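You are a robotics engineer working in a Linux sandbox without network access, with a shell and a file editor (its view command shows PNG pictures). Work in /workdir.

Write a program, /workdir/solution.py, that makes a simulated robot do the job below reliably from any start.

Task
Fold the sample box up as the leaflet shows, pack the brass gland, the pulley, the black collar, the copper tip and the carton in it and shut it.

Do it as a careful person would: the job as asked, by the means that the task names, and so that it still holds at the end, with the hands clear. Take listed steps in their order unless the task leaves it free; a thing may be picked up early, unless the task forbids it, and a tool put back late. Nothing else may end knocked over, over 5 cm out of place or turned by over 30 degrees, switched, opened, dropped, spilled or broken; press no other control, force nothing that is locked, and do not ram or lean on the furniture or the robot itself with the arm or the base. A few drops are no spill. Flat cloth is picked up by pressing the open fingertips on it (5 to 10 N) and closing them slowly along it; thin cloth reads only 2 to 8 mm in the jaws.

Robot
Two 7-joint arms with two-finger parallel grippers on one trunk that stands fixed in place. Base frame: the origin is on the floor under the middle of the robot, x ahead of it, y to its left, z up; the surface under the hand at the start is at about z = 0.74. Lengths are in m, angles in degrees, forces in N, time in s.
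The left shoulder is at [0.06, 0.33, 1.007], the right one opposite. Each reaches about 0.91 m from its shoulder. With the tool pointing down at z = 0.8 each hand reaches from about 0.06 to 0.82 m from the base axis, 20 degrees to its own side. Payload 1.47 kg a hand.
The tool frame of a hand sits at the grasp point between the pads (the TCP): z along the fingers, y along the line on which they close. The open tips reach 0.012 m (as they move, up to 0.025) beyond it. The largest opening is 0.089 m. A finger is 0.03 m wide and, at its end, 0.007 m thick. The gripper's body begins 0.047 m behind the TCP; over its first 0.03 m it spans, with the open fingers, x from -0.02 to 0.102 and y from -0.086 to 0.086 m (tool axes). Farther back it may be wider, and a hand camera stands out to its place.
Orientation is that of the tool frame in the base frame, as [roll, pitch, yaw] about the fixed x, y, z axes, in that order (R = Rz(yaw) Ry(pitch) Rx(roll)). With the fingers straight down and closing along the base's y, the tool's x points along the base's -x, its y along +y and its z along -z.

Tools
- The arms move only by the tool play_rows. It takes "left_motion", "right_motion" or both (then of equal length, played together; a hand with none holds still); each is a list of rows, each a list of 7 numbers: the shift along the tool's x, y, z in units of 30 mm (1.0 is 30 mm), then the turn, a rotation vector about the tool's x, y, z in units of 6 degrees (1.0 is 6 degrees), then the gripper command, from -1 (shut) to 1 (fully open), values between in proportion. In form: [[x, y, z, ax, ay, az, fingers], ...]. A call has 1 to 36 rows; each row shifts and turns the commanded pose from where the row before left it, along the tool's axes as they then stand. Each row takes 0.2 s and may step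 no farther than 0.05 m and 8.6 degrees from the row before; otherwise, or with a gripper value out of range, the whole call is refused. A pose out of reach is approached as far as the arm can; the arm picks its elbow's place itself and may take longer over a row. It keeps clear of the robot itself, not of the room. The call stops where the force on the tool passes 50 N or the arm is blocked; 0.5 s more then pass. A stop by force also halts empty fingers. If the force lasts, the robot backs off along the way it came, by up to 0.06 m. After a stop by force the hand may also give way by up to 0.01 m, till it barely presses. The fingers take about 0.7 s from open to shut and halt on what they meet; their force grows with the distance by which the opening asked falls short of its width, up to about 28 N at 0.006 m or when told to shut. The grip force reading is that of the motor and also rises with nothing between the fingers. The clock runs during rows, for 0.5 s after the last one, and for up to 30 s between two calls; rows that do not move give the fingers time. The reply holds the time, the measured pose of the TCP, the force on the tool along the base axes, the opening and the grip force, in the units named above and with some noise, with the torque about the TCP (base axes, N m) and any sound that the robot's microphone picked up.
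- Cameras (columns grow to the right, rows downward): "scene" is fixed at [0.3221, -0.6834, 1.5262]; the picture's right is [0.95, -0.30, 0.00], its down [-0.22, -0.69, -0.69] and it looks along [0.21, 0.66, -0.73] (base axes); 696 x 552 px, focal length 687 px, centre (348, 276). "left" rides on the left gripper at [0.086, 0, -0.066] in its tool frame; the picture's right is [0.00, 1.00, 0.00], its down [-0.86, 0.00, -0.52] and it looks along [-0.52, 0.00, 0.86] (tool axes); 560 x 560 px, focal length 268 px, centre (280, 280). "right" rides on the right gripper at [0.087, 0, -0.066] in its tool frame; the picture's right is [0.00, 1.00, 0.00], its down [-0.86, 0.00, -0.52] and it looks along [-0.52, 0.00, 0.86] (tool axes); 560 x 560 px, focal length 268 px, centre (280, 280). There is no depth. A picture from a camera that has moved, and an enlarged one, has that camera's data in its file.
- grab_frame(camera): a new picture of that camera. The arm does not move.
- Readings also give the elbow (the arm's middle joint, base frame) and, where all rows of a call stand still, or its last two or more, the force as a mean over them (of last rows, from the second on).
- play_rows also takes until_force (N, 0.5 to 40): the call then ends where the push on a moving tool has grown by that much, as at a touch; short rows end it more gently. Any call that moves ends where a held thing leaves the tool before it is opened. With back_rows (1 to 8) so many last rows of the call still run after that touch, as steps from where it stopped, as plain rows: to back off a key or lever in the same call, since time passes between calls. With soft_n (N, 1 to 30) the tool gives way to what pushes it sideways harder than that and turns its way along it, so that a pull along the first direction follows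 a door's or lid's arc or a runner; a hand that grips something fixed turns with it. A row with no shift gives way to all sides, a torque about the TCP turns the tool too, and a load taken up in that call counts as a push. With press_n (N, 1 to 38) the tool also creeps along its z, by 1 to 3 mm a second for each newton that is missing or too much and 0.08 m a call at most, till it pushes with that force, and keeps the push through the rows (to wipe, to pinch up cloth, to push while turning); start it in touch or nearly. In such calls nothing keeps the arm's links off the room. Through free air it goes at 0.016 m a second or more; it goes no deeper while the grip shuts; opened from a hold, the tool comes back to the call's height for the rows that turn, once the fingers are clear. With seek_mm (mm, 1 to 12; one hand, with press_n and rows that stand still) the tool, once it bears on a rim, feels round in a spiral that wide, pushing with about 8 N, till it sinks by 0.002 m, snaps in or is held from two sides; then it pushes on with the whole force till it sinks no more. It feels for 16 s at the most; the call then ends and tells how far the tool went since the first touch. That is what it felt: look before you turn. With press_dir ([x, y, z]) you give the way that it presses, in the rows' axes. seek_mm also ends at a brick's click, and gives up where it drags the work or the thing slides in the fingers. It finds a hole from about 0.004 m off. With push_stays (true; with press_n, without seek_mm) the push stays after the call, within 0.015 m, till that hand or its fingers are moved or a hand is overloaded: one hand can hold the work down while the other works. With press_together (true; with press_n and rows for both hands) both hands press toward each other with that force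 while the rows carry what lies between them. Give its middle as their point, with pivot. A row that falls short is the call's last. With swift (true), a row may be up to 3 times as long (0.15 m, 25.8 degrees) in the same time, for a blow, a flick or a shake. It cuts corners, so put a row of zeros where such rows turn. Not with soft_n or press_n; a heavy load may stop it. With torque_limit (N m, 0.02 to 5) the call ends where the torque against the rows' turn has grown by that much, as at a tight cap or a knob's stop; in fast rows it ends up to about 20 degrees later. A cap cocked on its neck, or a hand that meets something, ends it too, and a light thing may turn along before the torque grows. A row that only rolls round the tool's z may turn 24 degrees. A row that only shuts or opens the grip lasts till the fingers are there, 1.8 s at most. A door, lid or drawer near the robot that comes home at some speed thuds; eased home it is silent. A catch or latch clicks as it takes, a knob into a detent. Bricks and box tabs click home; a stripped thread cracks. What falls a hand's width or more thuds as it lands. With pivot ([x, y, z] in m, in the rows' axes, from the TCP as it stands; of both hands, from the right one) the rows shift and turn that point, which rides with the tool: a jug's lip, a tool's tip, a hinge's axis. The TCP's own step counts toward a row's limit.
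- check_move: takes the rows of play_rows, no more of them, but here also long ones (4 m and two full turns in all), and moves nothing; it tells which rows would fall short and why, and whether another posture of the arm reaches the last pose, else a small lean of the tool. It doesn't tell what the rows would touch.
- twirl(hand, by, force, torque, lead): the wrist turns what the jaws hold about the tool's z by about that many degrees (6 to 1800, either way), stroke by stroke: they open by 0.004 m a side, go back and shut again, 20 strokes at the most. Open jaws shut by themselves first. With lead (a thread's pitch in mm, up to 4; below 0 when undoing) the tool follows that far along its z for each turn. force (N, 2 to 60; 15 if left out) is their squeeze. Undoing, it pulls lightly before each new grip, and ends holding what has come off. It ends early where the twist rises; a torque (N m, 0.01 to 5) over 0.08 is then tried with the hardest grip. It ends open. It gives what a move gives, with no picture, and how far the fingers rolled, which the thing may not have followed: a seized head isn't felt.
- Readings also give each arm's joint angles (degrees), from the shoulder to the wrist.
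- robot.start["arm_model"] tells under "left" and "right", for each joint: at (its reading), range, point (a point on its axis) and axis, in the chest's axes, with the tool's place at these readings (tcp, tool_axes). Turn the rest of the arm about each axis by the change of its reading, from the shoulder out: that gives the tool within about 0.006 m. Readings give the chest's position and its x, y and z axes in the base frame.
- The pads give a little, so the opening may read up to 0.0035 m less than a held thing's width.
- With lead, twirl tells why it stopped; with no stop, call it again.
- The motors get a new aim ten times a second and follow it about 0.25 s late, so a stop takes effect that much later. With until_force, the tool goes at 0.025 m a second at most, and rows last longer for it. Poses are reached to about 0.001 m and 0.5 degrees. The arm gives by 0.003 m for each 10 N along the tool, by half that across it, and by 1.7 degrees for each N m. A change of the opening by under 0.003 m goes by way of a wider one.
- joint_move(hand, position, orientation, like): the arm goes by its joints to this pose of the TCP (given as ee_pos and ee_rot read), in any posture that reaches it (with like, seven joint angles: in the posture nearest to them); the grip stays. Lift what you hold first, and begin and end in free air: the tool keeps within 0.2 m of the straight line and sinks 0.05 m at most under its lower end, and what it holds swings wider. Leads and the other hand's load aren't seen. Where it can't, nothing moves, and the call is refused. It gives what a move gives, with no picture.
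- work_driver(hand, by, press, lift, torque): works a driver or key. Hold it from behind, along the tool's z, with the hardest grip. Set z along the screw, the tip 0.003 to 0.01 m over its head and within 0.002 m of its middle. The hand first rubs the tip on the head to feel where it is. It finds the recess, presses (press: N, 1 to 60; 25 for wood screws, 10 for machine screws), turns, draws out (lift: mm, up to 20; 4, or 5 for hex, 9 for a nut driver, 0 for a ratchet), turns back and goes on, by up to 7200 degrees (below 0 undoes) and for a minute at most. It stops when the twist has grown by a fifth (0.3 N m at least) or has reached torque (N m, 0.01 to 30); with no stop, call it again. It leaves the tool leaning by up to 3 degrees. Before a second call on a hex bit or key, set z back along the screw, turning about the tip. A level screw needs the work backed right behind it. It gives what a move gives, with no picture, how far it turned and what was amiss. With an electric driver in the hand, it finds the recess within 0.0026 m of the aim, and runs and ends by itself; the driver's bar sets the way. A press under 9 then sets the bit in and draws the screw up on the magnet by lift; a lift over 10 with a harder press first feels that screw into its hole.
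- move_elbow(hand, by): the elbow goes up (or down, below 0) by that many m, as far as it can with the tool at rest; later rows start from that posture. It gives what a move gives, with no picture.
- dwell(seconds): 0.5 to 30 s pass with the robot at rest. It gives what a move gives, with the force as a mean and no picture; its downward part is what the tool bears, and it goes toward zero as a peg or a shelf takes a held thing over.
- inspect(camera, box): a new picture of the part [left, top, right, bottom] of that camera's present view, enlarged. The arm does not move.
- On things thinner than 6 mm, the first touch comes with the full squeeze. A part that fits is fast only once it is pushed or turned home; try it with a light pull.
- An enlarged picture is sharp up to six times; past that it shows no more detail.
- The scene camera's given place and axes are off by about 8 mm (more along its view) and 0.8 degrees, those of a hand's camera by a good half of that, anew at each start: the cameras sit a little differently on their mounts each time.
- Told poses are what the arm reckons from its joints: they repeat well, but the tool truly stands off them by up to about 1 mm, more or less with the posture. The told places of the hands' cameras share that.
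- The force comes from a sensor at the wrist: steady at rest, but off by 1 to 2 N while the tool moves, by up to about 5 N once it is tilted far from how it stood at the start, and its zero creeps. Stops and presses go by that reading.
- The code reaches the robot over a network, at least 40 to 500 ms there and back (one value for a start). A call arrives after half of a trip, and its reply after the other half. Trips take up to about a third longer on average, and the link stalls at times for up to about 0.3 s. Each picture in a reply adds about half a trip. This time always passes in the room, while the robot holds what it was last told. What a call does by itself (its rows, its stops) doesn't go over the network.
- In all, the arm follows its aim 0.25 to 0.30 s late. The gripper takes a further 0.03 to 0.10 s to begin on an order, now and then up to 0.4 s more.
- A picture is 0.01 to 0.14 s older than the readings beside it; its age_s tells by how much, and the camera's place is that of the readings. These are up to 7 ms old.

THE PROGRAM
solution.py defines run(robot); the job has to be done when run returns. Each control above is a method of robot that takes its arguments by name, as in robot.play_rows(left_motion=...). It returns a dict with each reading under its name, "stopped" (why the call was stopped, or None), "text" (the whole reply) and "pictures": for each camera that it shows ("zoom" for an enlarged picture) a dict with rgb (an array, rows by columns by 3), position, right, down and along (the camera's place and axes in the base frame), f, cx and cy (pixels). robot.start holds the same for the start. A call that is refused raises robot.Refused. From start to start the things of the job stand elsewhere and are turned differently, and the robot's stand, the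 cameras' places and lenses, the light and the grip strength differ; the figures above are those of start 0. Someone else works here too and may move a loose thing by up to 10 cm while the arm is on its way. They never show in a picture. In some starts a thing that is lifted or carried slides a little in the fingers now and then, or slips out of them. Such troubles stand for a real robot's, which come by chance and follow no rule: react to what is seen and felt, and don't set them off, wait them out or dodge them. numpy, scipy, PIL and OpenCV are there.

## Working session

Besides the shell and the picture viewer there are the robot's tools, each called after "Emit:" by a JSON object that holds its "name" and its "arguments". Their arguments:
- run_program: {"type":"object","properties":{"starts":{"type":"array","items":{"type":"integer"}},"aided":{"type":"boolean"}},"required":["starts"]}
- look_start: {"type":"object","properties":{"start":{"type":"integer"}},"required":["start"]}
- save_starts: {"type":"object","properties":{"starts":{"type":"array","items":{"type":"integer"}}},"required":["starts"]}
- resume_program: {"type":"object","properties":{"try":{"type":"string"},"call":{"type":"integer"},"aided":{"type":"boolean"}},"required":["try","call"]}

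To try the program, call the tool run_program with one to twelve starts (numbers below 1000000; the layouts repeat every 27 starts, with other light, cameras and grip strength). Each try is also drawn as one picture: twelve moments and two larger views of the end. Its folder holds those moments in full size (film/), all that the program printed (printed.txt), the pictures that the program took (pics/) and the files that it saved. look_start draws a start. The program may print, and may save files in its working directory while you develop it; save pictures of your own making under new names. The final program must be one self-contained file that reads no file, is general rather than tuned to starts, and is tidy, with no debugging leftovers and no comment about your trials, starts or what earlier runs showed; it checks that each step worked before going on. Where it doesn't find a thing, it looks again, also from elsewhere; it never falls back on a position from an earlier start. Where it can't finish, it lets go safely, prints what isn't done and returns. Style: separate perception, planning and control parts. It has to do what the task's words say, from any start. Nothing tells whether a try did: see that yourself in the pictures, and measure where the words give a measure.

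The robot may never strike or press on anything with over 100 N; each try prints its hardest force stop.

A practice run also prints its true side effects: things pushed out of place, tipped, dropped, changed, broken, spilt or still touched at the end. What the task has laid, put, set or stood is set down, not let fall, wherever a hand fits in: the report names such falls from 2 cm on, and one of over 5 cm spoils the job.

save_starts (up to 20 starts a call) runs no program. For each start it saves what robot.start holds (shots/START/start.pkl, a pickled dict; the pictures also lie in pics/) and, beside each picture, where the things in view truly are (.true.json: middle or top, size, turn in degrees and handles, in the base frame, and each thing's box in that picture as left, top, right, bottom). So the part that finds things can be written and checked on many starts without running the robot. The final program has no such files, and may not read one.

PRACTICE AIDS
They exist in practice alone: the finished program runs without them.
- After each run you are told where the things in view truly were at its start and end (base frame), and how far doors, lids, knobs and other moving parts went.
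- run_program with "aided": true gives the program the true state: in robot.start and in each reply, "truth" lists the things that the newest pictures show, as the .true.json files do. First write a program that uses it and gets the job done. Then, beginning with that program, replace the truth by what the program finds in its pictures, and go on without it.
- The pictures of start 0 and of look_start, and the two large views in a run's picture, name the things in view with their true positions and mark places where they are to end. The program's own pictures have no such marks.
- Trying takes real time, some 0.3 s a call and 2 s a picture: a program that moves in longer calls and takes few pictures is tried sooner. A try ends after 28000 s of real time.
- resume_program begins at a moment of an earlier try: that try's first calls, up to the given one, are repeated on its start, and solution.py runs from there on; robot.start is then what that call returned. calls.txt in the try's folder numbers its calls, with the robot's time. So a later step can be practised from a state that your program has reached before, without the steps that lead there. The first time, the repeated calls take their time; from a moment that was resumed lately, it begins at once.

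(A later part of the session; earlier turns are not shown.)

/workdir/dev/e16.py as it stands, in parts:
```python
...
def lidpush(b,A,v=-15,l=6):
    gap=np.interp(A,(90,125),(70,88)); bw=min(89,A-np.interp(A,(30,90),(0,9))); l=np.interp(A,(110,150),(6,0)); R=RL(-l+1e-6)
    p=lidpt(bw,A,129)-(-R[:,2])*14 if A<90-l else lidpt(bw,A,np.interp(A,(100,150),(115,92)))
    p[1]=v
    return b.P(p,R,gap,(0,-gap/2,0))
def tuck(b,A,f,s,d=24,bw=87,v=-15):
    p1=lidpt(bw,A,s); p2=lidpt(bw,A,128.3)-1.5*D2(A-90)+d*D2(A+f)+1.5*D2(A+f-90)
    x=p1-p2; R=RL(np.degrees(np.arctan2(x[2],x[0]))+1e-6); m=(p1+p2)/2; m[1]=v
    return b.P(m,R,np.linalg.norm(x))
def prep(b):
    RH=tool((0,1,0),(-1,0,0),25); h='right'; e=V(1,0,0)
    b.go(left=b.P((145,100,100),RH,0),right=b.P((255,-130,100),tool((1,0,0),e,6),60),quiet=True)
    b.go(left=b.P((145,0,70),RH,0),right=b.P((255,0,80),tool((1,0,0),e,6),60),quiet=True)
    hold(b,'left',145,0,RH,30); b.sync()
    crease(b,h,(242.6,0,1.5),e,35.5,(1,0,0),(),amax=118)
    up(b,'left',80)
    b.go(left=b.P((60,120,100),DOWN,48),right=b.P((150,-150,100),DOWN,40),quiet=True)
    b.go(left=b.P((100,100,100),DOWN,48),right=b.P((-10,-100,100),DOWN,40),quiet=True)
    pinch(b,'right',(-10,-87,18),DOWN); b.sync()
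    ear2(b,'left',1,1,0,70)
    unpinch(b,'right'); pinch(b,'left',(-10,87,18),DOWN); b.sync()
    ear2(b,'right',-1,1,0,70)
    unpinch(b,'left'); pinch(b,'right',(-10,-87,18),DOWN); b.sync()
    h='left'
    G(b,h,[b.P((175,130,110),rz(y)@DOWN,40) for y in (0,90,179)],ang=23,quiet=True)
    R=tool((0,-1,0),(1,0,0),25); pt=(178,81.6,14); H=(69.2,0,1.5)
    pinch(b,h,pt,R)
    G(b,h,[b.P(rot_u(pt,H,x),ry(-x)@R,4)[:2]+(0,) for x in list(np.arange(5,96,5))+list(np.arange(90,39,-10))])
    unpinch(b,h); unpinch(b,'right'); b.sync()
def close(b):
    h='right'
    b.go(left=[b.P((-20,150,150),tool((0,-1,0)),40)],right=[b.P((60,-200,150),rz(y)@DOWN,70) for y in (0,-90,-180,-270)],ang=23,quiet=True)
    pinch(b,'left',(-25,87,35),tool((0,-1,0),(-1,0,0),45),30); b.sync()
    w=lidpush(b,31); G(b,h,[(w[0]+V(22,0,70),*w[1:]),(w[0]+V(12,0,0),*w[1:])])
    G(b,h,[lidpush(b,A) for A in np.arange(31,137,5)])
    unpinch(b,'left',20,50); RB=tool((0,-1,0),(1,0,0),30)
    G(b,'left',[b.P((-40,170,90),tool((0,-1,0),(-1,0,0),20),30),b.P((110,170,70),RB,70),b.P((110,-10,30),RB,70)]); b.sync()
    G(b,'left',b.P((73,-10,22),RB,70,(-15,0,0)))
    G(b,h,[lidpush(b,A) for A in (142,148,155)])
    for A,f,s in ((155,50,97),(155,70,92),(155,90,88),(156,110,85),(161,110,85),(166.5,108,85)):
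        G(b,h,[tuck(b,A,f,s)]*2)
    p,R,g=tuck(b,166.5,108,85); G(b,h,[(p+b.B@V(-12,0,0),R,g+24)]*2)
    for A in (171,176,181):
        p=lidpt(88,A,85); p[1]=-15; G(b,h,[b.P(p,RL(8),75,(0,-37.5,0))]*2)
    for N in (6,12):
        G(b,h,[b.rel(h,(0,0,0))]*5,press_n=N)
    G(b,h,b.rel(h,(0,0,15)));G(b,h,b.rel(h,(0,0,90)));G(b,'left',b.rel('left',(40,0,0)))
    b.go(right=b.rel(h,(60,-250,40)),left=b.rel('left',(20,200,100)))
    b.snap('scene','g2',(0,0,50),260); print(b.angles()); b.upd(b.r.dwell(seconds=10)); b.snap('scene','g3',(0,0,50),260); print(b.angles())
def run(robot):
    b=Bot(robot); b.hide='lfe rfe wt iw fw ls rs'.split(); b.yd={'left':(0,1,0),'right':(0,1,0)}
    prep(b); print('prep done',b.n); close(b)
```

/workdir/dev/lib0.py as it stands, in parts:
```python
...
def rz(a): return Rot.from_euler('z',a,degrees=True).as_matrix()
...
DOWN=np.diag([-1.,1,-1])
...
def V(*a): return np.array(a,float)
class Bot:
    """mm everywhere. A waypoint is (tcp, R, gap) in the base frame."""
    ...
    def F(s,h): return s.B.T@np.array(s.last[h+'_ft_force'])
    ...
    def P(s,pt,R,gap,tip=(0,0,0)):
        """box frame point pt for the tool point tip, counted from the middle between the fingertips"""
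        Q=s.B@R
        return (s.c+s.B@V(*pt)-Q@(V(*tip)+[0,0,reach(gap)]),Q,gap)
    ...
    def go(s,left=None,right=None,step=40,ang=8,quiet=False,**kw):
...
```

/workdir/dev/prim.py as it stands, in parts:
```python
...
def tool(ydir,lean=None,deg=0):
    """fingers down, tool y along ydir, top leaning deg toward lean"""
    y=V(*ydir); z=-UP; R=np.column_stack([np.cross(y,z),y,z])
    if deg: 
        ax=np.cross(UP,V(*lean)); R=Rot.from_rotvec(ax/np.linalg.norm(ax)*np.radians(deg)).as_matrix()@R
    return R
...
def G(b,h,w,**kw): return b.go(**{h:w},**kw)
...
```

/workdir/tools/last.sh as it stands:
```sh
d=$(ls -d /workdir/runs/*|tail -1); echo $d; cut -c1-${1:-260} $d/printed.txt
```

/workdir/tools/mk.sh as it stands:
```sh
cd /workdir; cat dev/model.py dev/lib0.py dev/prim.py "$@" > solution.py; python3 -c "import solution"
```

```bash
cd /workdir; cat dev/e8.py; echo ------; cat dev/e9.py; echo ------; cat dev/e10.py; echo -----; cat dev/e15.py; tail -5 runs/041_start11/calls.txt | cut -c1-200; sh tools/last.sh 200 | tail -20
```

```text
def sides(b):
    b.go(left=(V(380,400,1000),DOWN,89),right=(V(330,-480,1000),DOWN,89),quiet=True)
    b.snap('scene','f0'); b.sync()
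    side(b,'right'); up(b,'left',80); b.sync()
    side(b,'left'); b.sync()
    ear(b,'left',-1); ear(b,'left',1,150)
    up(b,'right',80)
    b.go(right=b.P((0,-150,80),DOWN,0),left=b.P((0,50,80),tool((0,1,0),(0,1,0),12),0),quiet=True)
    hold(b,'left',0,50,tool((0,1,0),(0,1,0),12),15); b.sync()
    ear(b,'right',-1); ear(b,'right',1,150)
    up(b,'left',80)
def frontlift(b):
    RH=tool((-1,0,0),(1,0.5,0),10); v=0
    RP=RL(6)
    b.go(left=[b.P((30,120,100),RH,0),b.P((30,0,70),RH,0)],right=[b.P((-140,-150,120),RP,60),b.P((-140,v,90),RP,60)],quiet=True)
    hold(b,'left',30,0,RH,30); b.sync()
    h='right'; H=(-117.4,v,1.5); e=V(-1,0,0); L=45.8
    flift(b,h,H,e,L,RP,angles=(15,30,45,60),N=12)
    G(b,h,[b.rel(h,e*42)]); b.sync()
    up(b,'left',20); RH=tool((-1,0,0),(0.3,1,0),14)
    hold(b,'left',48,42,RH,25,hi=20); b.sync()
def roll(b):
    h='right'; w=c_edge(b,0,24,60); b.off=np.zeros(3)
    G(b,h,[(w[0]-b.B@V(8,0,0),*w[1:]),w])
    servo(b,h,[c_edge(b,p/16,p,60) for p in (32,40,48,56)])
    servo(b,h,[c_edge(b,p/16,p,50) for p in (64,72,78)])
    for a,p in ((10,80),(20,83),(35,88),(50,95),(65,103),(78,112)):
        servo(b,h,[c_f(b,-1,a,p,30,max(24,50-a))])
    b.snap('scene','g0',(-40,0,30),260)
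    servo(b,h,[c_f(b,-1,78,114,30,g) for g in (20,16,12,8,4,0,0)])
    servo(b,h,[c_f(b,1,80,92,30,0,0)])
    servo(b,h,[c_f(b,1,80,92,30,g,0) for g in (4,8,12,16,20,24,28,32,36,40,44,48,48)])
    b.snap('scene','g1',(-40,0,30),260)
    for a,p in ((80,110),(81,125),(82,140),(84,152),(86,162),(88,170)):
        q,n=chain(a,p,30)
        servo(b,h,[c_f(b,1,a,p,30,q[0]+74+44*cosd(a),0)])
    b.snap('scene','g2',(-40,0,30),260)
def run(robot):
    b=Bot(robot); sides(b); frontlift(b); roll(b)
------
def spin(b,h,pt,yaws,gap):
    return [b.P(pt,rz(y)@DOWN,gap) for y in yaws]
def frontlift(b):
    RH=tool((0,-1,0),(1,0.5,0),10); v=-10
    RP=RL(6)
    b.go(left=spin(b,'left',(30,150,120),(0,90,179),0),right=spin(b,'right',(-100,-170,130),(0,-90,-180,-270),60),ang=23,quiet=True)
    b.go(left=[b.P((30,v,70),RH,0)],right=[b.P((-140,v,90),RP,60)],quiet=True)
    hold(b,'left',30,v,RH,30); b.sync()
    h='right'; H=(-117.4,v,1.5); e=V(-1,0,0); L=45.8
    flift(b,h,H,e,L,RP,angles=(15,30,45,60),N=12)
    G(b,h,[b.rel(h,e*42)]); b.sync()
    up(b,'left',20); RH=tool((0,-1,0),(0.3,1,0),14)
    hold(b,'left',42,42,RH,25,hi=20); b.sync()
def roll(b):
    h='right'; w=c_edge(b,0,24,60); b.off=np.zeros(3)
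    G(b,h,[(w[0]-b.B@V(8,0,0),*w[1:]),w])
    servo(b,h,[c_edge(b,p/16,p,60) for p in (32,40,48,56)])
    servo(b,h,[c_edge(b,p/16,p,50) for p in (64,72,78)])
    for a,p in ((10,80),(20,83),(35,88),(50,97),(63,108),(73,118)):
        servo(b,h,[c_f(b,-1,a,p,30,max(24,50-a))])
    servo(b,h,[c_f(b,-1,73,118,30,g) for g in (20,16,12,8,4,0,0)])
    servo(b,h,[c_f(b,1,75,98,30,0,0)])
    servo(b,h,[c_f(b,1,75,98,30,g,0) for g in (4,8,12,16,20,24,28,32,36,40,44,48,52,52)])
    for a,p,u1 in ((76,115,-94),(78,130,-94),(82,142,-92),(88,150,-80),(90,158,-72),(90,168,-70.6)):
        q,n=chain(a,p,31)
        servo(b,h,[c_f(b,1,a,p,31,q[0]-u1,0)])
    R=RL(0)
    for g,w in ((12,19),(6,17),(0,13),(0,10)):
        G(b,h,[b.P((-65.8,-15,w),R,g)]*3)
    G(b,h,[b.rel(h,(0,0,0),10.5)]*3)
    up(b,'left',80); RH=tool((0,-1,0),(0,1,0),15)
    G(b,'left',[b.P((-64,66,80),RH,0),b.P((-64,66,56),RH,0)])
    for N in (10,20,30):
        G(b,'left',[b.rel('left',(0,0,0))]*7,press_n=N,press_dir=tdir(b,'left',-UP))
    up(b,'left',80)
    G(b,h,[b.rel(h,(0,0,0),30)]*3); up(b,h,90)
    b.snap('scene','g2',(-40,0,30),260)
def run(robot):
    b=Bot(robot); frontlift(b); roll(b)
------
def pinch_side(b,h,u=10):
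    s=SG[h]; R=tool((0,-1,0),(0,s,0),0)
    G(b,h,[b.P((u,s*60,75),R,50),b.P((u,s*90,75),R,50),b.P((u,s*90,16),R,50)],quiet=True)
    G(b,h,[b.P((u,s*np.interp(g,(10,40),(86.6,90)),16),R,g) for g in (40,30,20,10,0,0)],quiet=True)
    G(b,h,[b.rel(h,(0,0,0))]*6,press_n=15,push_stays=True)
def roll(b):
    h='right'; w=c_edge(b,0,24,60); b.off=np.zeros(3)
    G(b,h,[(w[0]-b.B@V(8,0,0),*w[1:]),w])
    G(b,h,[c_edge(b,p/16,p,60) for p in (32,40,48,56)]+[c_edge(b,p/16,p,50) for p in (64,72)])
    for a,p in ((15,72),(35,72),(55,74),(75,78),(92,84),(93,100),(93,118),(92,132)):
        G(b,h,[c_f(b,-1,a,p,30,36)])
    G(b,h,[c_f(b,-1,85,90,32,36),c_f(b,-1,65,60,32,36),c_f(b,-1,40,45,32,50)])
    up(b,h,95)
    b.snap('scene','g1',(-40,0,30),260)
def run(robot):
    b=Bot(robot); up(b,'left',75); pinch_side(b,'left'); b.sync(); roll(b)
-----
def lidpt(bw,A,s):
    D=lambda x:V(cosd(x),0,sind(x))
    return V(69.2,0,1.5)+45.1*D(bw)+s*D(A)+1.5*D(A-90)
def lidpush(b,A,v=-40,l=6):
    gap=np.interp(A,(110,150),(70,30)); bw=min(89,A-np.interp(A,(30,90),(0,9))); R=RL(-l)
    p=lidpt(bw,A,129)-(-R[:,2])*14 if A<90-l else lidpt(bw,A,np.interp(A,(110,150),(115,95)))
    p[1]=v
    return b.P(p,R,gap,(0,-gap/2,0))
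def run(robot):
    b=Bot(robot); b.hide='lfe rfe wt iw fw ls rs'.split(); h='right'; b.both=True
    RH=tool((0,1,0),(-1,0,0),15); tp=(-15,0,0)
    b.go(left=[b.P((-20,150,150),rz(y)@DOWN,0) for y in (179,90,0)],right=[b.P((60,-200,150),rz(y)@DOWN,70) for y in (0,-90,-180,-270)],ang=23,quiet=True)
    G(b,'left',[b.P((-57,50,90),RH,0,tp),b.P((-57,50,56),RH,0,tp)])
    G(b,'left',[b.rel('left',(0,0,0))]*7,press_n=15,push_stays=True,press_dir=tdir(b,'left',-UP)); b.sync(); print(b.tip('left',tp)); b.both=False
    w=lidpush(b,31); G(b,h,[(w[0]+V(12,0,70),*w[1:]),(w[0]+V(12,0,0),*w[1:])])
    for a0,a1 in ((31,60),(60,90),(90,115),(115,138),(138,152),(152,160),(160,165),(165,170)):
        G(b,h,[lidpush(b,A) for A in np.linspace(a0,a1,5)[1:]])
    G(b,'left',[b.rel('left',(0,0,15)),b.rel('left',(-30,80,60))])
    for a0,a1 in ((170,175),(175,181)):
        G(b,h,[lidpush(b,A) for A in np.linspace(a0,a1,3)[1:]])
    for N in (6,15):
        G(b,h,[b.rel(h,(0,0,0))]*5,press_n=N)
    G(b,h,b.rel(h,(0,0,20)));G(b,h,b.rel(h,(0,0,40)));G(b,h,b.rel(h,(60,-250,60)))
    b.snap('scene','g2',(0,0,50),260); print(b.angles())
279 474.9 s play_rows
280 476.2 s play_rows
281 478.5 s play_rows
282 478.7 s grab_frame
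283 478.9 s inspect
18 t414 R tip[27.  29.8 13.9] F[-0.1 -0.3 -0.6] g36.0  l=-2 box(0,0,0;0,0)
19 t415 R tip[27.1 29.8  9.7] F[ 0.1 -0.4  0.1] g36.0 STOP row 3 ( changed by as muc l=-2 box(0,0,0;0,0)
21 t418 R tip[ 25.6  29.9 120.8] F[ 0.2 -0.2 -0.4] g42.1  l=-2 box(0,0,0;0,0)
26 t427 L tip[236.1 289.    6.1] F[ 0.4 -0.2 -0.4] g0.0  l=-2 box(0,0,0;0,0)
black collar weight [-0.  -0.  -0.1]
28 t433 L tip[ -1.3 -57.1  14.7] F[ 0.3 -0.2 -0.3] g0.0  l=-2 box(0,0,0;0,0)
29 t434 L tip[ -1.5 -57.1   6. ] F[ 0.5 -0.3 -0.3] g0.0  l=-2 box(0,0,0;0,0)
31 t437 L tip[ -1.7 -56.3 116.8] F[ 0.3 -0.5 -0.3] g43.9  l=-2 box(0,0,0;0,0)
36 t448 L tip[157.1 227.1  16.9] F[ 0.6 -1.3 22.2] g24.1  l=-2 bw=31 box(0,0,0;0,0)
brass gland weight [-1.2 -1.9 -6.3]
38 t454 L tip[ 25.8 -30.2  17.3] F[1.4 0.8 7. ] g24.1  bw=31 l=-2 box(0,0,0;0,0)
39 t456 L tip[ 25.5 -30.3  17. ] F[ 0.2 -0.5 -0.3] g24.1 STOP row 2 (he force on the tool changed by as much bw=31 l=-2 box(0,0,0;0,0)
   off left [ 0.9 -0.4  5.5]
41 t458 L tip[ 24.9 -29.5 128.5] F[ 0.5 -0.1 -0.4] g38.5  bw=31 l=-2 box(0,0,0;0,0)
46 t467 R tip[  44.2 -256.8   10.9] F[ 0.2 -0.2  0.2] g28.1  bw=31 box(0,0,0;0,0)
copper tip weight [-0.   0.1 -1.2]
48 t472 R tip[-23.2  35.8  16.7] F[ 0.1 -0.4 -1.4] g28.1  bw=31 l=-2 box(0,0,0;0,0)
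49 t474 R tip[-22.9  35.8  13.7] F[ 0.  -0.6 -0.1] g28.1 STOP row 3 ( changed by as muc bw=31 l=-2 box(0,0,0;0,0)
51 t476 R tip[-23.3  37.1 124.9] F[ 0.1 -0.2 -0.2] g33.8  bw=31 l=-2 box(0,0,0;0,0)
bw=31 l=-2 box(0,0,0;0,0)
```

View /workdir/start0/pics/000_scene.png

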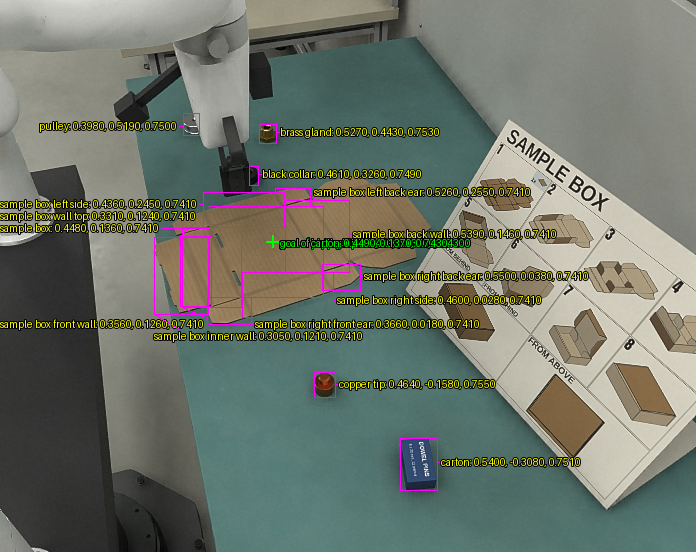

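```bash
cd /workdir; python3 - <<'E'
s=open('dev/e16.py').read()
a=s.index('def prep'); c=s.index('def close')
s=s[:a]+s[c:]
s=s.replace("b.go(left=[b.P((-20,150,150),tool((0,-1,0)),40)],","b.go(left=[b.P((-20,200,150),rz(y)@DOWN,40) for y in (0,90,179)],")
s=s.replace("prep(b); print('prep done',b.n); close(b)","close(b)")
s=s.replace("G(b,h,[tuck(b,A,f,s)]*2)","G(b,h,[tuck(b,A,f,s)]*2)\n        if np.linalg.norm(b.F(h))>18: return")
s=s.replace("    G(b,h,[lidpush(b,A) for A in (142,148,155)])","    G(b,h,[lidpush(b,A) for A in (142,148,155)]); b.both=True")
open('dev/e18.py','w').write(s)
E
sh tools/mk.sh dev/prim2.py dev/e18.py
```

```text
(no output)
```

Emit:
{"name": "resume_program", "arguments": {"try": "041_start11", "call": 283, "aided": true}}

```text
start 11: the program ran to its end; ended at 538 s after 30 calls; force stops 0; side effects: none; picture: runs/042_start11/film.png
truly, at the start (base frame, m): sample box middle [0.503, 0.021, 0.741], turned -101.0 degrees; brass gland middle [0.526, 0.219, 0.753], turned -54.0 degrees; sample box inside top [0.505, 0.021, 0.743], turned -101.0 degrees; pulley middle [0.592, 0.441, 0.75], turned -177.0 degrees; black collar middle [0.609, 0.279, 0.749], turned 46.0 degrees; copper tip middle [0.416, -0.266, 0.755], turned 46.0 degrees; carton middle [0.558, -0.275, 0.751], turned 36.0 degrees; sample box right side middle [0.483, -0.086, 0.741], turned to 0.0 degrees (shut 90.0, open 0.0); sample box right front ear middle [0.39, -0.069, 0.741], turned to -0.0 degrees (shut 90.0, open 0.0); sample box right back ear middle [0.572, -0.103, 0.741], turned to 0.0 degrees (shut 90.0, open 0.0); sample box left front ear middle [0.43, 0.146, 0.741], turned to -0.0 degrees (shut 90.0, open 0.0); sample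 box left side middle [0.523, 0.128, 0.741], turned to 0.0 degrees (shut 90.0, open 0.0); sample box front wall middle [0.413, 0.038, 0.741], turned to -0.0 degrees (shut 90.0, open 0.0); sample box wall top middle [0.387, 0.043, 0.741], turned to -0.0 degrees (shut 90.0, open 0.0); sample box inner wall middle [0.362, 0.047, 0.741], turned to 0.0 degrees (shut 90.0, open 0.0); sample box back wall middle [0.593, 0.004, 0.741], turned to -0.0 degrees (shut 90.0, open 0.0)
truly, at the end (base frame, m): sample box middle [0.373, -0.01, 0.741], turned -90.0 degrees; brass gland middle [0.4, -0.04, 0.756], turned 25.0 degrees; black collar middle [0.565, 0.208, 0.749], turned 60.0 degrees; sample box left back ear middle [0.439, 0.051, 0.764], turned to 89.9 degrees (shut 90.0, open 0.0); sample box left lid wing middle [0.378, 0.072, 0.766], turned to 89.3 degrees (shut 90.0, open 0.0); sample box left side middle [0.373, 0.077, 0.764], turned to 89.8 degrees (shut 90.0, open 0.0); sample box back wall middle [0.443, -0.01, 0.764], turned to 87.4 degrees (shut 90.0, open 0.0); sample box right side middle [0.373, -0.096, 0.764], turned to 90.7 degrees (shut 90.0, open 0.0); sample box right lid wing middle [0.378, -0.092, 0.766], turned to 90.5 degrees (shut 90.0, open 0.0); sample box lid middle [0.38, -0.01, 0.783], turned to 95.5 degrees (shut 90.0, open 0.0); sample box right back ear middle [0.439, -0.071, 0.764], turned to 89.4 degrees (shut 90.0, open 0.0); sample box left front ear middle [0.307, 0.048, 0.764], turned to 89.6 degrees (shut 90.0, open 0.0); sample box wall top middle [0.307, -0.01, 0.787], turned to 83.3 degrees (shut 90.0, open 0.0); sample box lid flap middle [0.315, -0.01, 0.762], turned to 84.1 degrees (shut 90.0, open 0.0); sample box inner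 wall middle [0.311, -0.01, 0.765], turned to 95.7 degrees (shut 90.0, open 0.0); sample box front wall middle [0.303, -0.01, 0.764], turned to 89.4 degrees (shut 90.0, open 0.0)
truly, parts that move: sample box right side turns from 90 (shut) to 0 (open) degrees: 0 at the start, 0 to 90.8 on the way, 90.7 at the end; sample box right front ear turns from 90 (shut) to 0 (open) degrees: -0 at the start, -0 to 89.6 on the way, 89.6 at the end; sample box right back ear turns from 90 (shut) to 0 (open) degrees: 0 at the start, 0 to 90.9 on the way, 89.4 at the end; sample box left front ear turns from 90 (shut) to 0 (open) degrees: -0 at the start, -0 to 89.6 on the way, 89.6 at the end; sample box left side turns from 90 (shut) to 0 (open) degrees: 0 at the start, 0 to 89.8 on the way, 89.8 at the end; sample box front wall turns from 90 (shut) to 0 (open) degrees: -0 at the start, -0 to 89.4 on the way, 89.4 at the end; sample box wall top turns from 90 (shut) to 0 (open) degrees: -0 at the start, -0 to 83.5 on the way, 83.3 at the end; sample box inner wall turns from 90 (shut) to 0 (open) degrees: 0 at the start, 0 to 95.7 on the way, 95.7 at the end
0.4  0.9] g51.5  bw=91 lf=57 rbe=91 l=63 lbe=90 rlw=90 box(0,0,0;0,0)
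12 t507 L tip[ 85.8 -10.8  14.7] F[ 0.8 -0.7 -0.3] g69.8 R tip[-37.7 -15.2  86.1] F[-0.3  0.2  0.7] g51.5  bw=89 lf=69 rbe=91 l=66 lbe=90 rlw=90 box(0,0,0;0,0)
13 t508 L tip[ 85.9 -10.8  14.7] F[ 0.8 -0.8 -0.2] g69.8 R tip[-32.7 -15.1  82.9] F[-1.4  0.7  0.7] g49.0  bw=84 lf=77 rbe=90 l=71 lbe=89 rlw=90 box(1,0,0;0,0)
14 t509 L tip[ 86.3 -10.7  14.7] F[ 2.  -0.7 -0.4] g69.8 R tip[-28.5 -14.9  79.3] F[-2.6  0.6  1. ] g44.3  bw=84 lf=94 rbe=89 l=72 lbe=89 rlw=90 box(1,0,0;0,0)
15 t510 L tip[ 86.2 -10.8  14.8] F[ 2.  -0.8 -0.5] g69.8 R tip[-30.4 -15.2  70.1] F[-2.4  0.9  0.4] g44.3  bw=85 lf=98 rbe=89 l=77 lbe=89 box(2,0,0;0,0)
16 t512 L tip[ 86.1 -10.5  14.7] F[ 3.4 -0.8 -0.5] g69.8 R tip[-32.7 -15.5  60.1] F[-2.3  1.2  0.1] g44.3  bw=86 lf=96 rbe=89 l=81 lbe=89 box(2,0,0;0,0)
17 t514 L tip[ 85.2 -10.7  14.5] F[ 1.1 -0.7 -0.3] g69.8 R tip[-45.7 -16.9  64.3] F[ 0.   0.1 -0.7] g68.4  bw=86 lf=92 rbe=89 l=81 lbe=89 box(1,0,0;0,0)
18 t515 L tip[ 85.6 -10.5  14.5] F[ 1.  -0.7 -0.2] g69.8 R tip[-50.  -13.8  57.8] F[0.  1.1 1.6] g75.6  bw=86 lf=91 rbe=89 l=84 lbe=89 box(1,0,0;0,0)
19 t516 L tip[ 85.5 -10.6  14.5] F[ 0.9 -0.7 -0.2] g69.8 R tip[-51.6 -14.3  49.6] F[-0.1 -0.4  0.6] g75.6  bw=87 lf=90 rbe=89 l=89 lbe=89 box(1,0,0;0,0)
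20 t517 L tip[ 85.5 -10.6  14.5] F[ 0.9 -0.8 -0.2] g69.8 R tip[-51.4 -14.8  42.3] F[0.1 0.5 1. ] g75.6  bw=87 lf=86 rbe=89 l=93 lbe=89 box(1,0,0;0,0)
21 t519 L tip[ 85.5 -10.6  14.5] F[ 0.9 -0.6 -0.3] g69.8 R tip[-49.7 -14.7  37.9] F[ 0.3 -1.2  4.6] g76.3  bw=87 lf=84 rbe=89 l=96 lbe=89 box(1,0,0;0,0)
22 t521 L tip[ 85.5 -10.7  14.6] F[ 0.8 -0.5 -0.2] g69.8 R tip[-47.3 -14.4  35.3] F[ 3.2 -3.4 10.2] g78.1  bw=90 lf=88 l=92 rbe=90 lbe=90 box(1,0,0;0,0)
23 t522 L tip[ 85.6 -10.5  14.4] F[ 0.8 -0.5 -0.2] g69.8 R tip[-49.9 -14.7  43.3] F[ 0.2  0.2 -0.2] g75.2  bw=87 lf=84 rbe=89 l=96 lbe=90 box(1,0,0;0,0)
24 t523 L tip[ 85.6 -10.5  14.4] F[ 0.9 -0.6 -0.1] g69.8 R tip[-49.1 -14.2 134.2] F[ 0.1 -0.1 -0.1] g75.2  bw=87 rbe=89 lbe=90 l=96 rlw=90 box(1,0,0;0,0)
25 t524 L tip[126.5  -8.3  14.1] F[ 0.9 -0.8 -0.2] g69.8 R tip[-49.1 -14.3 133.7] F[ 0.2 -0.1 -0.5] g75.2  bw=87 rbe=89 lbe=90 l=96 lf=84 box(1,0,0;0,0)
26 t526 L tip[145.5 189.4 114.6] F[ 0.9 -0.3 -0.3] g69.8 R tip[  10.2 -264.8  174.2] F[ 0.1  0.  -0.5] g75.2  lbe=90 llw=89 bw=87 rlw=90 l=96 rbe=89 box(1,0,0;0,0)
lbe=90 llw=89 bw=87 rlw=90 l=96 rbe=89 box(1,0,0;0,0)
lbe=90 llw=89 bw=87 rlw=90 l=96 rbe=89 box(1,0,0;0,0)
```

```bash
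cd /workdir; sh tools/last.sh 220 | head -14; ls runs/042_start11
```

```text
/workdir/runs/042_start11
3 t487 L tip[-25.3  87.3  34.3] F[-0.5  0.3 -0.5] g2.9  lbe=90 bw=31 rlw=90 box(-1,0,0;-0,0)
4 t489 R tip[194.9 -13.7  79.4] F[-0.1 -0.4 -0.2] g70.6  lf=57 l=-2 rlw=90 llw=89 box(0,0,0;0,0)
5 t494 R tip[-42.8 -15.8 119. ] F[ 0.9 -0.3  1.3] g88.6  lf=57 llw=89 l=44 rlw=90 box(0,0,0;0,0)
7 t498 L tip[-60.2  86.5  70. ] F[-0.3  0.2 -0.7] g20.2  lf=57 l=44 llw=89 rlw=90 box(0,0,0;0,0)
8 t502 L tip[109.  -10.7  29.7] F[ 0.8 -0.9 -0.5] g69.8  lf=57 bw=91 rbe=91 l=44 lbe=90 rlw=90 box(0,0,0;0,0)
9 t503 L tip[ 86.6 -10.2  15.2] F[ 0.9 -0.5  0. ] g69.8  lf=57 bw=91 rbe=91 lbe=90 l=44 rlw=90 box(0,0,0;0,0)
10 t505 R tip[-56.8 -15.5  87.9] F[ 1.1 -0.3  0.3] g88.6  lf=57 bw=91 rbe=91 l=63 lbe=90 box(0,0,0;0,0)
11 t506 L tip[ 85.8 -10.8  14.7] F[ 0.9 -0.6 -0.3] g69.8 R tip[-42.  -15.9  90.7] F[ 0.2 -0.4  0.9] g51.5  bw=91 lf=57 rbe=91 l=63 lbe=90 rlw=90 box(0,0,0;0,0)
12 t507 L tip[ 85.8 -10.8  14.7] F[ 0.8 -0.7 -0.3] g69.8 R tip[-37.7 -15.2  86.1] F[-0.3  0.2  0.7] g51.5  bw=89 lf=69 rbe=91 l=66 lbe=90 rlw=90 box(0,0,0;0,0)
13 t508 L tip[ 85.9 -10.8  14.7] F[ 0.8 -0.8 -0.2] g69.8 R tip[-32.7 -15.1  82.9] F[-1.4  0.7  0.7] g49.0  bw=84 lf=77 rbe=90 l=71 lbe=89 rlw=90 box(1,0,0;0,0)
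14 t509 L tip[ 86.3 -10.7  14.7] F[ 2.  -0.7 -0.4] g69.8 R tip[-28.5 -14.9  79.3] F[-2.6  0.6  1. ] g44.3  bw=84 lf=94 rbe=89 l=72 lbe=89 rlw=90 box(1,0,0;0,0)
15 t510 L tip[ 86.2 -10.8  14.8] F[ 2.  -0.8 -0.5] g69.8 R tip[-30.4 -15.2  70.1] F[-2.4  0.9  0.4] g44.3  bw=85 lf=98 rbe=89 l=77 lbe=89 box(2,0,0;0,0)
16 t512 L tip[ 86.1 -10.5  14.7] F[ 3.4 -0.8 -0.5] g69.8 R tip[-32.7 -15.5  60.1] F[-2.3  1.2  0.1] g44.3  bw=86 lf=96 rbe=89 l=81 lbe=89 box(2,0,0;0,0)
calls.txt
film
film.png
g2.png
g3.png
pics
printed.txt
solution.py
```

View /workdir/runs/042_start11/g3.png

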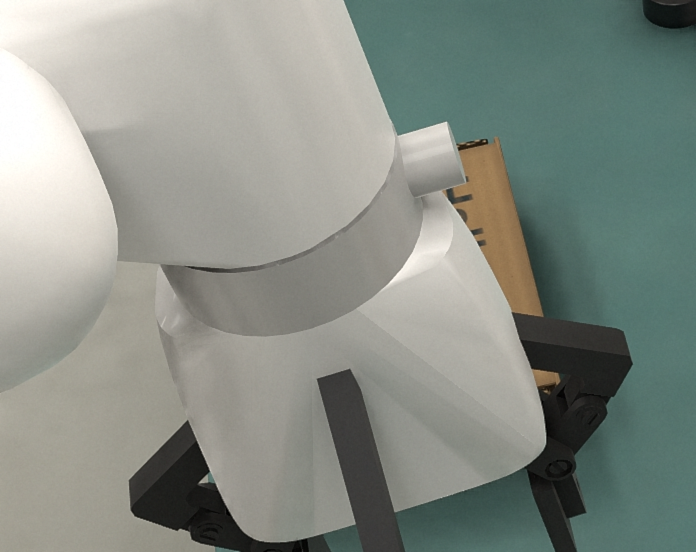

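```bash
cd /workdir; cat tools/ls.py; python3 tools/ls.py 2>&1 | head -30 | cut -c1-220; cat tools/ortho.py; cat tools/m.py; cat start0/pics/000_left.json; python3 tools/m.py /tmp/a.png 2 1 start0/pics/000_left.png start0/pics/000_right.png
```

```text
import json,glob,pickle,sys,os
import numpy as np
for s in sorted(int(x) for x in os.listdir('shots')):
    T={}
    for f in glob.glob(f'shots/{s}/pics/*.true.json'):
        for t in json.load(open(f))['things']: T[t['name']]=t
    st=pickle.load(open(f'shots/{s}/start.pkl','rb'))
    b=T['sample box']
    print(s,'box',b['centre'],b['size'],b['yaw'],'|',' '.join(f"{n[:3]}{T[n]['centre'][:2]}".replace(' ','') for n in ['brass gland','pulley','black collar','copper tip','carton'] if n in T), 'ch',st['chest position'])
    if s in (0,1,2,3,27):print('    ',[ (T[n]['size']) for n in ['brass gland','pulley','black collar','copper tip','carton'] if n in T])
names=set()
for f in glob.glob(f'shots/*/pics/*.true.json'):
    for t in json.load(open(f))['things']: names.add(t['name'])
print(names)
0 box [0.448, 0.136, 0.741] [0.173, 0.138, 0.003] -84.0 | bra[0.527,0.443] pul[0.398,0.519] bla[0.461,0.326] cop[0.464,-0.158] car[0.54,-0.308] ch [0.0, -0.0, 1.0069]
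     [[0.037, 0.032, 0.026], [0.048, 0.048, 0.02], [0.038, 0.038, 0.018], [0.028, 0.028, 0.03], [0.058, 0.036, 0.022]]
1 box [0.51, -0.099, 0.741] [0.173, 0.138, 0.003] -90.0 | bra[0.443,0.336] pul[0.676,0.123] bla[0.464,0.218] cop[0.675,-0.295] car[0.54,-0.379] ch [-0.0001, 0.0001, 1.0069]
     [[0.037, 0.032, 0.026], [0.048, 0.048, 0.02], [0.038, 0.038, 0.018], [0.028, 0.028, 0.03], [0.058, 0.036, 0.022]]
2 box [0.517, 0.013, 0.741] [0.173, 0.138, 0.003] -73.0 | bra[0.287,0.233] pul[0.32,0.313] bla[0.419,0.203] cop[0.546,-0.398] car[0.326,-0.368] ch [0.0002, 0.0001, 1.0068]
     [[0.037, 0.032, 0.026], [0.048, 0.048, 0.02], [0.038, 0.038, 0.018], [0.028, 0.028, 0.03], [0.058, 0.036, 0.022]]
3 box [0.571, -0.009, 0.741] [0.173, 0.138, 0.003] -44.0 | bra[0.427,0.153] pul[0.57,0.324] bla[0.434,0.267] cop[0.466,-0.241] car[0.491,-0.382] ch [-0.0001, 0.0, 1.007]
     [[0.037, 0.032, 0.026], [0.048, 0.048, 0.02], [0.038, 0.038, 0.018], [0.028, 0.028, 0.03], [0.058, 0.036, 0.022]]
4 box [0.53, -0.056, 0.741] [0.173, 0.138, 0.003] -99.0 | bra[0.538,0.11] pul[0.399,0.075] bla[0.574,0.18] cop[0.633,-0.357] car[0.491,-0.388] ch [-0.0001, -0.0001, 1.0071]
5 box [0.537, 0.089, 0.741] [0.173, 0.138, 0.003] -72.0 | bra[0.499,0.387] pul[0.597,0.345] bla[0.52,0.469] cop[0.587,-0.172] car[0.523,-0.134] ch [0.0, -0.0, 1.0071]
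6 box [0.576, 0.095, 0.741] [0.173, 0.138, 0.003] -116.0 | bra[0.592,0.48] pul[0.667,0.413] bla[0.51,0.449] cop[0.617,-0.111] car[0.53,-0.196] ch [-0.0, 0.0001, 1.007]
7 box [0.469, -0.138, 0.741] [0.173, 0.138, 0.003] -81.0 | bra[0.486,0.208] pul[0.34,0.101] bla[0.608,0.232] cop[0.669,-0.291] car[0.428,-0.314] ch [-0.0001, -0.0001, 1.007]
8 box [0.499, -0.075, 0.741] [0.173, 0.138, 0.003] -72.0 | bra[0.608,0.189] pul[0.719,0.24] bla[0.434,0.157] cop[0.562,-0.314] car[0.704,-0.203] ch [-0.0, -0.0, 1.007]
9 box [0.595, 0.017, 0.741] [0.173, 0.138, 0.003] -58.0 | bra[0.461,0.175] pul[0.309,0.086] bla[0.554,0.241] cop[0.448,-0.405] car[0.343,-0.214] ch [0.0001, -0.0001, 1.0071]
10 box [0.534, 0.009, 0.741] [0.173, 0.138, 0.003] -63.0 | bra[0.562,0.24] pul[0.661,0.232] bla[0.624,0.313] cop[0.591,-0.231] car[0.44,-0.292] ch [0.0002, -0.0002, 1.007]
11 box [0.503, 0.021, 0.741] [0.173, 0.138, 0.003] -101.0 | bra[0.526,0.219] pul[0.592,0.441] bla[0.609,0.279] cop[0.416,-0.266] car[0.558,-0.275] ch [-0.0001, -0.0001, 1.007]
12 box [0.436, 0.088, 0.741] [0.173, 0.138, 0.003] -83.0 | bra[0.49,0.272] pul[0.32,0.292] bla[0.297,0.221] cop[0.415,-0.13] car[0.44,-0.298] ch [0.0001, 0.0001, 1.0071]
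13 box [0.599, -0.067, 0.741] [0.173, 0.138, 0.003] -73.0 | bra[0.643,0.357] pul[0.499,0.159] bla[0.394,0.138] cop[0.647,-0.228] car[0.46,-0.284] ch [-0.0001, -0.0001, 1.0071]
14 box [0.552, -0.09, 0.741] [0.173, 0.138, 0.003] -93.0 | bra[0.752,0.133] pul[0.466,0.223] bla[0.573,0.113] cop[0.573,-0.375] car[0.681,-0.414] ch [0.0001, 0.0001, 1.007]
15 box [0.569, -0.081, 0.741] [0.173, 0.138, 0.003] -68.0 | bra[0.564,0.169] pul[0.579,0.268] bla[0.738,0.188] cop[0.72,-0.325] car[0.613,-0.263] ch [-0.0001, 0.0001, 1.0069]
16 box [0.56, 0.078, 0.741] [0.173, 0.138, 0.003] -71.0 | bra[0.459,0.259] pul[0.364,0.223] bla[0.605,0.258] cop[0.393,-0.137] car[0.495,-0.163] ch [-0.0002, 0.0001, 1.0071]
17 box [0.554, 0.112, 0.741] [0.173, 0.138, 0.003] 85.0 | bra[0.532,0.376] pul[0.519,0.296] bla[0.793,0.331] cop[0.527,-0.159] car[0.646,-0.045] ch [0.0003, -0.0, 1.007]
18 box [0.612, 0.128, 0.741] [0.173, 0.138, 0.003] -39.0 | bra[0.439,0.363] pul[0.42,0.189] bla[0.652,0.464] cop[0.434,-0.066] car[0.348,0.047] ch [-0.0, 0.0001, 1.0069]
19 box [0.413, -0.075, 0.741] [0.173, 0.138, 0.003] -55.0 | bra[0.544,0.276] pul[0.263,0.084] bla[0.326,0.204] cop[0.501,-0.362] car[0.403,-0.324] ch [0.0002, -0.0001, 1.0069]
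27 box [0.448, 0.136, 0.741] [0.173, 0.138, 0.003] -84.0 | bra[0.527,0.443] pul[0.398,0.518] bla[0.461,0.326] cop[0.463,-0.158] car[0.54,-0.308] ch [0.0, 0.0, 1.0069]
     [[0.037, 0.032, 0.026], [0.048, 0.048, 0.02], [0.038, 0.038, 0.018], [0.028, 0.028, 0.03], [0.058, 0.036, 0.022]]
28 box [0.51, -0.099, 0.741] [0.173, 0.138, 0.003] -90.0 | bra[0.443,0.336] pul[0.676,0.123] bla[0.464,0.218] cop[0.675,-0.295] car[0.54,-0.379] ch [0.0001, 0.0001, 1.007]
29 box [0.517, 0.013, 0.741] [0.173, 0.138, 0.003] -73.0 | bra[0.287,0.233] pul[0.32,0.313] bla[0.419,0.203] cop[0.546,-0.398] car[0.326,-0.368] ch [0.0001, 0.0002, 1.0071]
30 box [0.571, -0.009, 0.741] [0.173, 0.138, 0.003] -44.0 | bra[0.427,0.153] pul[0.57,0.324] bla[0.434,0.267] cop[0.466,-0.241] car[0.491,-0.382] ch [-0.0001, 0.0, 1.0071]
31 box [0.53, -0.056, 0.741] [0.173, 0.138, 0.003] -99.0 | bra[0.538,0.11] pul[0.399,0.075] bla[0.574,0.18] cop[0.633,-0.356] car[0.491,-0.388] ch [-0.0001, 0.0001, 1.007]
import numpy as np, cv2, pickle, json, glob
def project(pic,P):
    d=P-np.asarray(pic['position'])*1000; z=d@np.asarray(pic['along'])
    z=np.where(z<1,np.nan,z)
    return pic['cx']+pic['f']*(d@np.asarray(pic['right']))/z, pic['cy']+pic['f']*(d@np.asarray(pic['down']))/z
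def ortho(pic,x0=1050,x1=100,y0=700,y1=-700,res=3,z=742):
    X,Y=np.meshgrid(np.arange(x0,x1,-res),np.arange(y0,y1,-res),indexing='ij')
    u,v=project(pic,np.stack([X,Y,np.full(X.shape,z)],-1).astype(float))
    return cv2.remap(pic['rgb'],np.nan_to_num(u-0.5,nan=-9).astype('f4'),np.nan_to_num(v-0.5,nan=-9).astype('f4'),cv2.INTER_LINEAR)
def load(path):
    from PIL import Image
    d=json.load(open(path[:-4]+'.json')); d['rgb']=np.array(Image.open(path).convert('RGB')); return d
def truth(s):
    T={}
    for f in glob.glob(f'/workdir/shots/{s}/pics/*.true.json'):
        for t in json.load(open(f))['things']: T[t['name']]=t
    return T
if __name__=='__main__':
    tiles=[]
    for s in range(20):
        st=pickle.load(open(f'/workdir/shots/{s}/start.pkl','rb'))
        im=ortho(st['pictures']['scene'],res=3.6)
        for h in('left','right'):
            p=dict(st['pictures'][h]); r=p['rgb'].copy(); r[325:]=0; p['rgb']=r
            o=ortho(p,res=3.6); m=(o.min(-1)>0)&(cv2.erode((o.min(-1)>0).astype('u1'),np.ones((3,3)))>0); im[m]=o[m]
        for x in (300,500,700,900): cv2.line(im,(0,int((1050-x)/3.6)),(400,int((1050-x)/3.6)),(255,255,0),1)
        for y in (-400,-200,0,200,400): cv2.line(im,(int((700-y)/3.6),0),(int((700-y)/3.6),400),(255,255,0),1)
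        cv2.putText(im,str(s),(5,25),0,0.9,(255,0,0),2); tiles.append(im)
    M=np.vstack([np.hstack(tiles[i:i+5]) for i in range(0,20,5)]); cv2.imwrite('/tmp/a.png',M[...,::-1])
from PIL import Image
import sys
out=sys.argv[1]; n=int(sys.argv[2]); sc=float(sys.argv[3])
ims=[Image.open(f).convert('RGB') for f in sys.argv[4:]]
ims=[i.resize((int(i.width*sc),int(i.height*sc)),Image.LANCZOS) for i in ims]
w=max(i.width for i in ims);h=max(i.height for i in ims)
M=Image.new('RGB',(w*n,h*((len(ims)+n-1)//n)))
for k,i in enumerate(ims): M.paste(i,(w*(k%n),h*(k//n)))
M.save(out)
{"position": [0.3558, 0.4699, 1.1044], "right": [-0.0005, 1.0, -0.0023], "down": [0.8555, 0.0017, 0.5178], "along": [0.5178, -0.0018, -0.8555], "f": 268.2, "cx": 280.0, "cy": 280.0, "age_s": 0.034}
```

View /tmp/a.png

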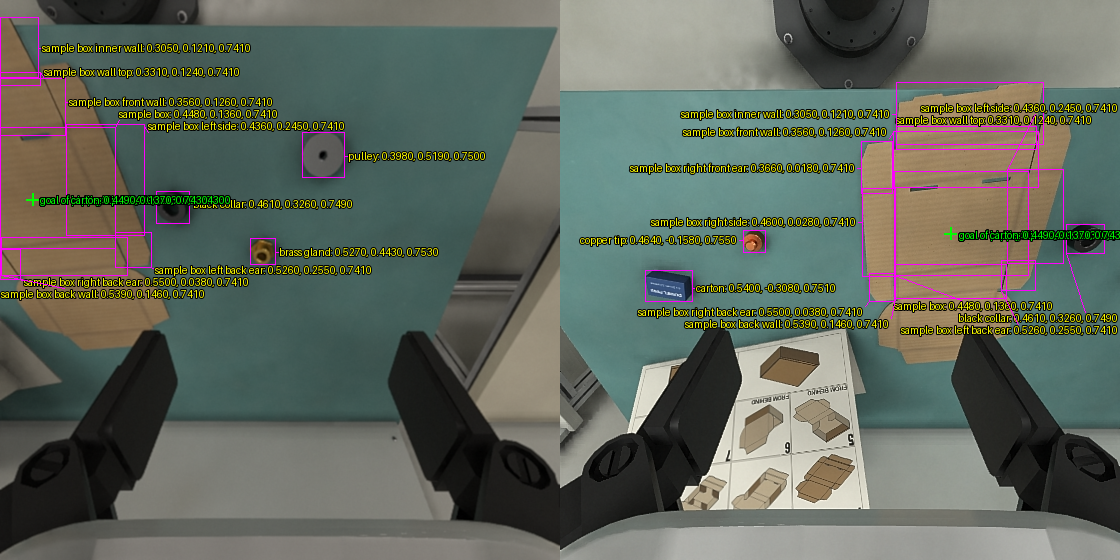

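```bash
cd /workdir; cat > dev/c1.py <<'E'
import pickle
def W(p,yaw,gap): return (V(*p),rz(yaw)@DOWN,gap)
def run(robot):
    t0=time.time(); b=Bot(robot); out=[]
    for x,y,z,yaws in ((330,220,1090,(0,)),(560,250,1090,(0,)),(560,200,1070,(90,179))):
        b.go(left=[W((x,y,z),a,89) for a in yaws],right=[W((x,-y,z),-a,89) for a in yaws],quiet=True,ang=23 if len(yaws)>1 else 8,step=45)
        for h in('left','right'):
            o=robot.grab_frame(camera=h); o['hand']=h; out.append(o)
    pickle.dump(out,open('survey.pkl','wb')); print(t0,time.time(),o['time_s'])
E
sh tools/mk.sh dev/c1.py
```

```text
(no output)
```

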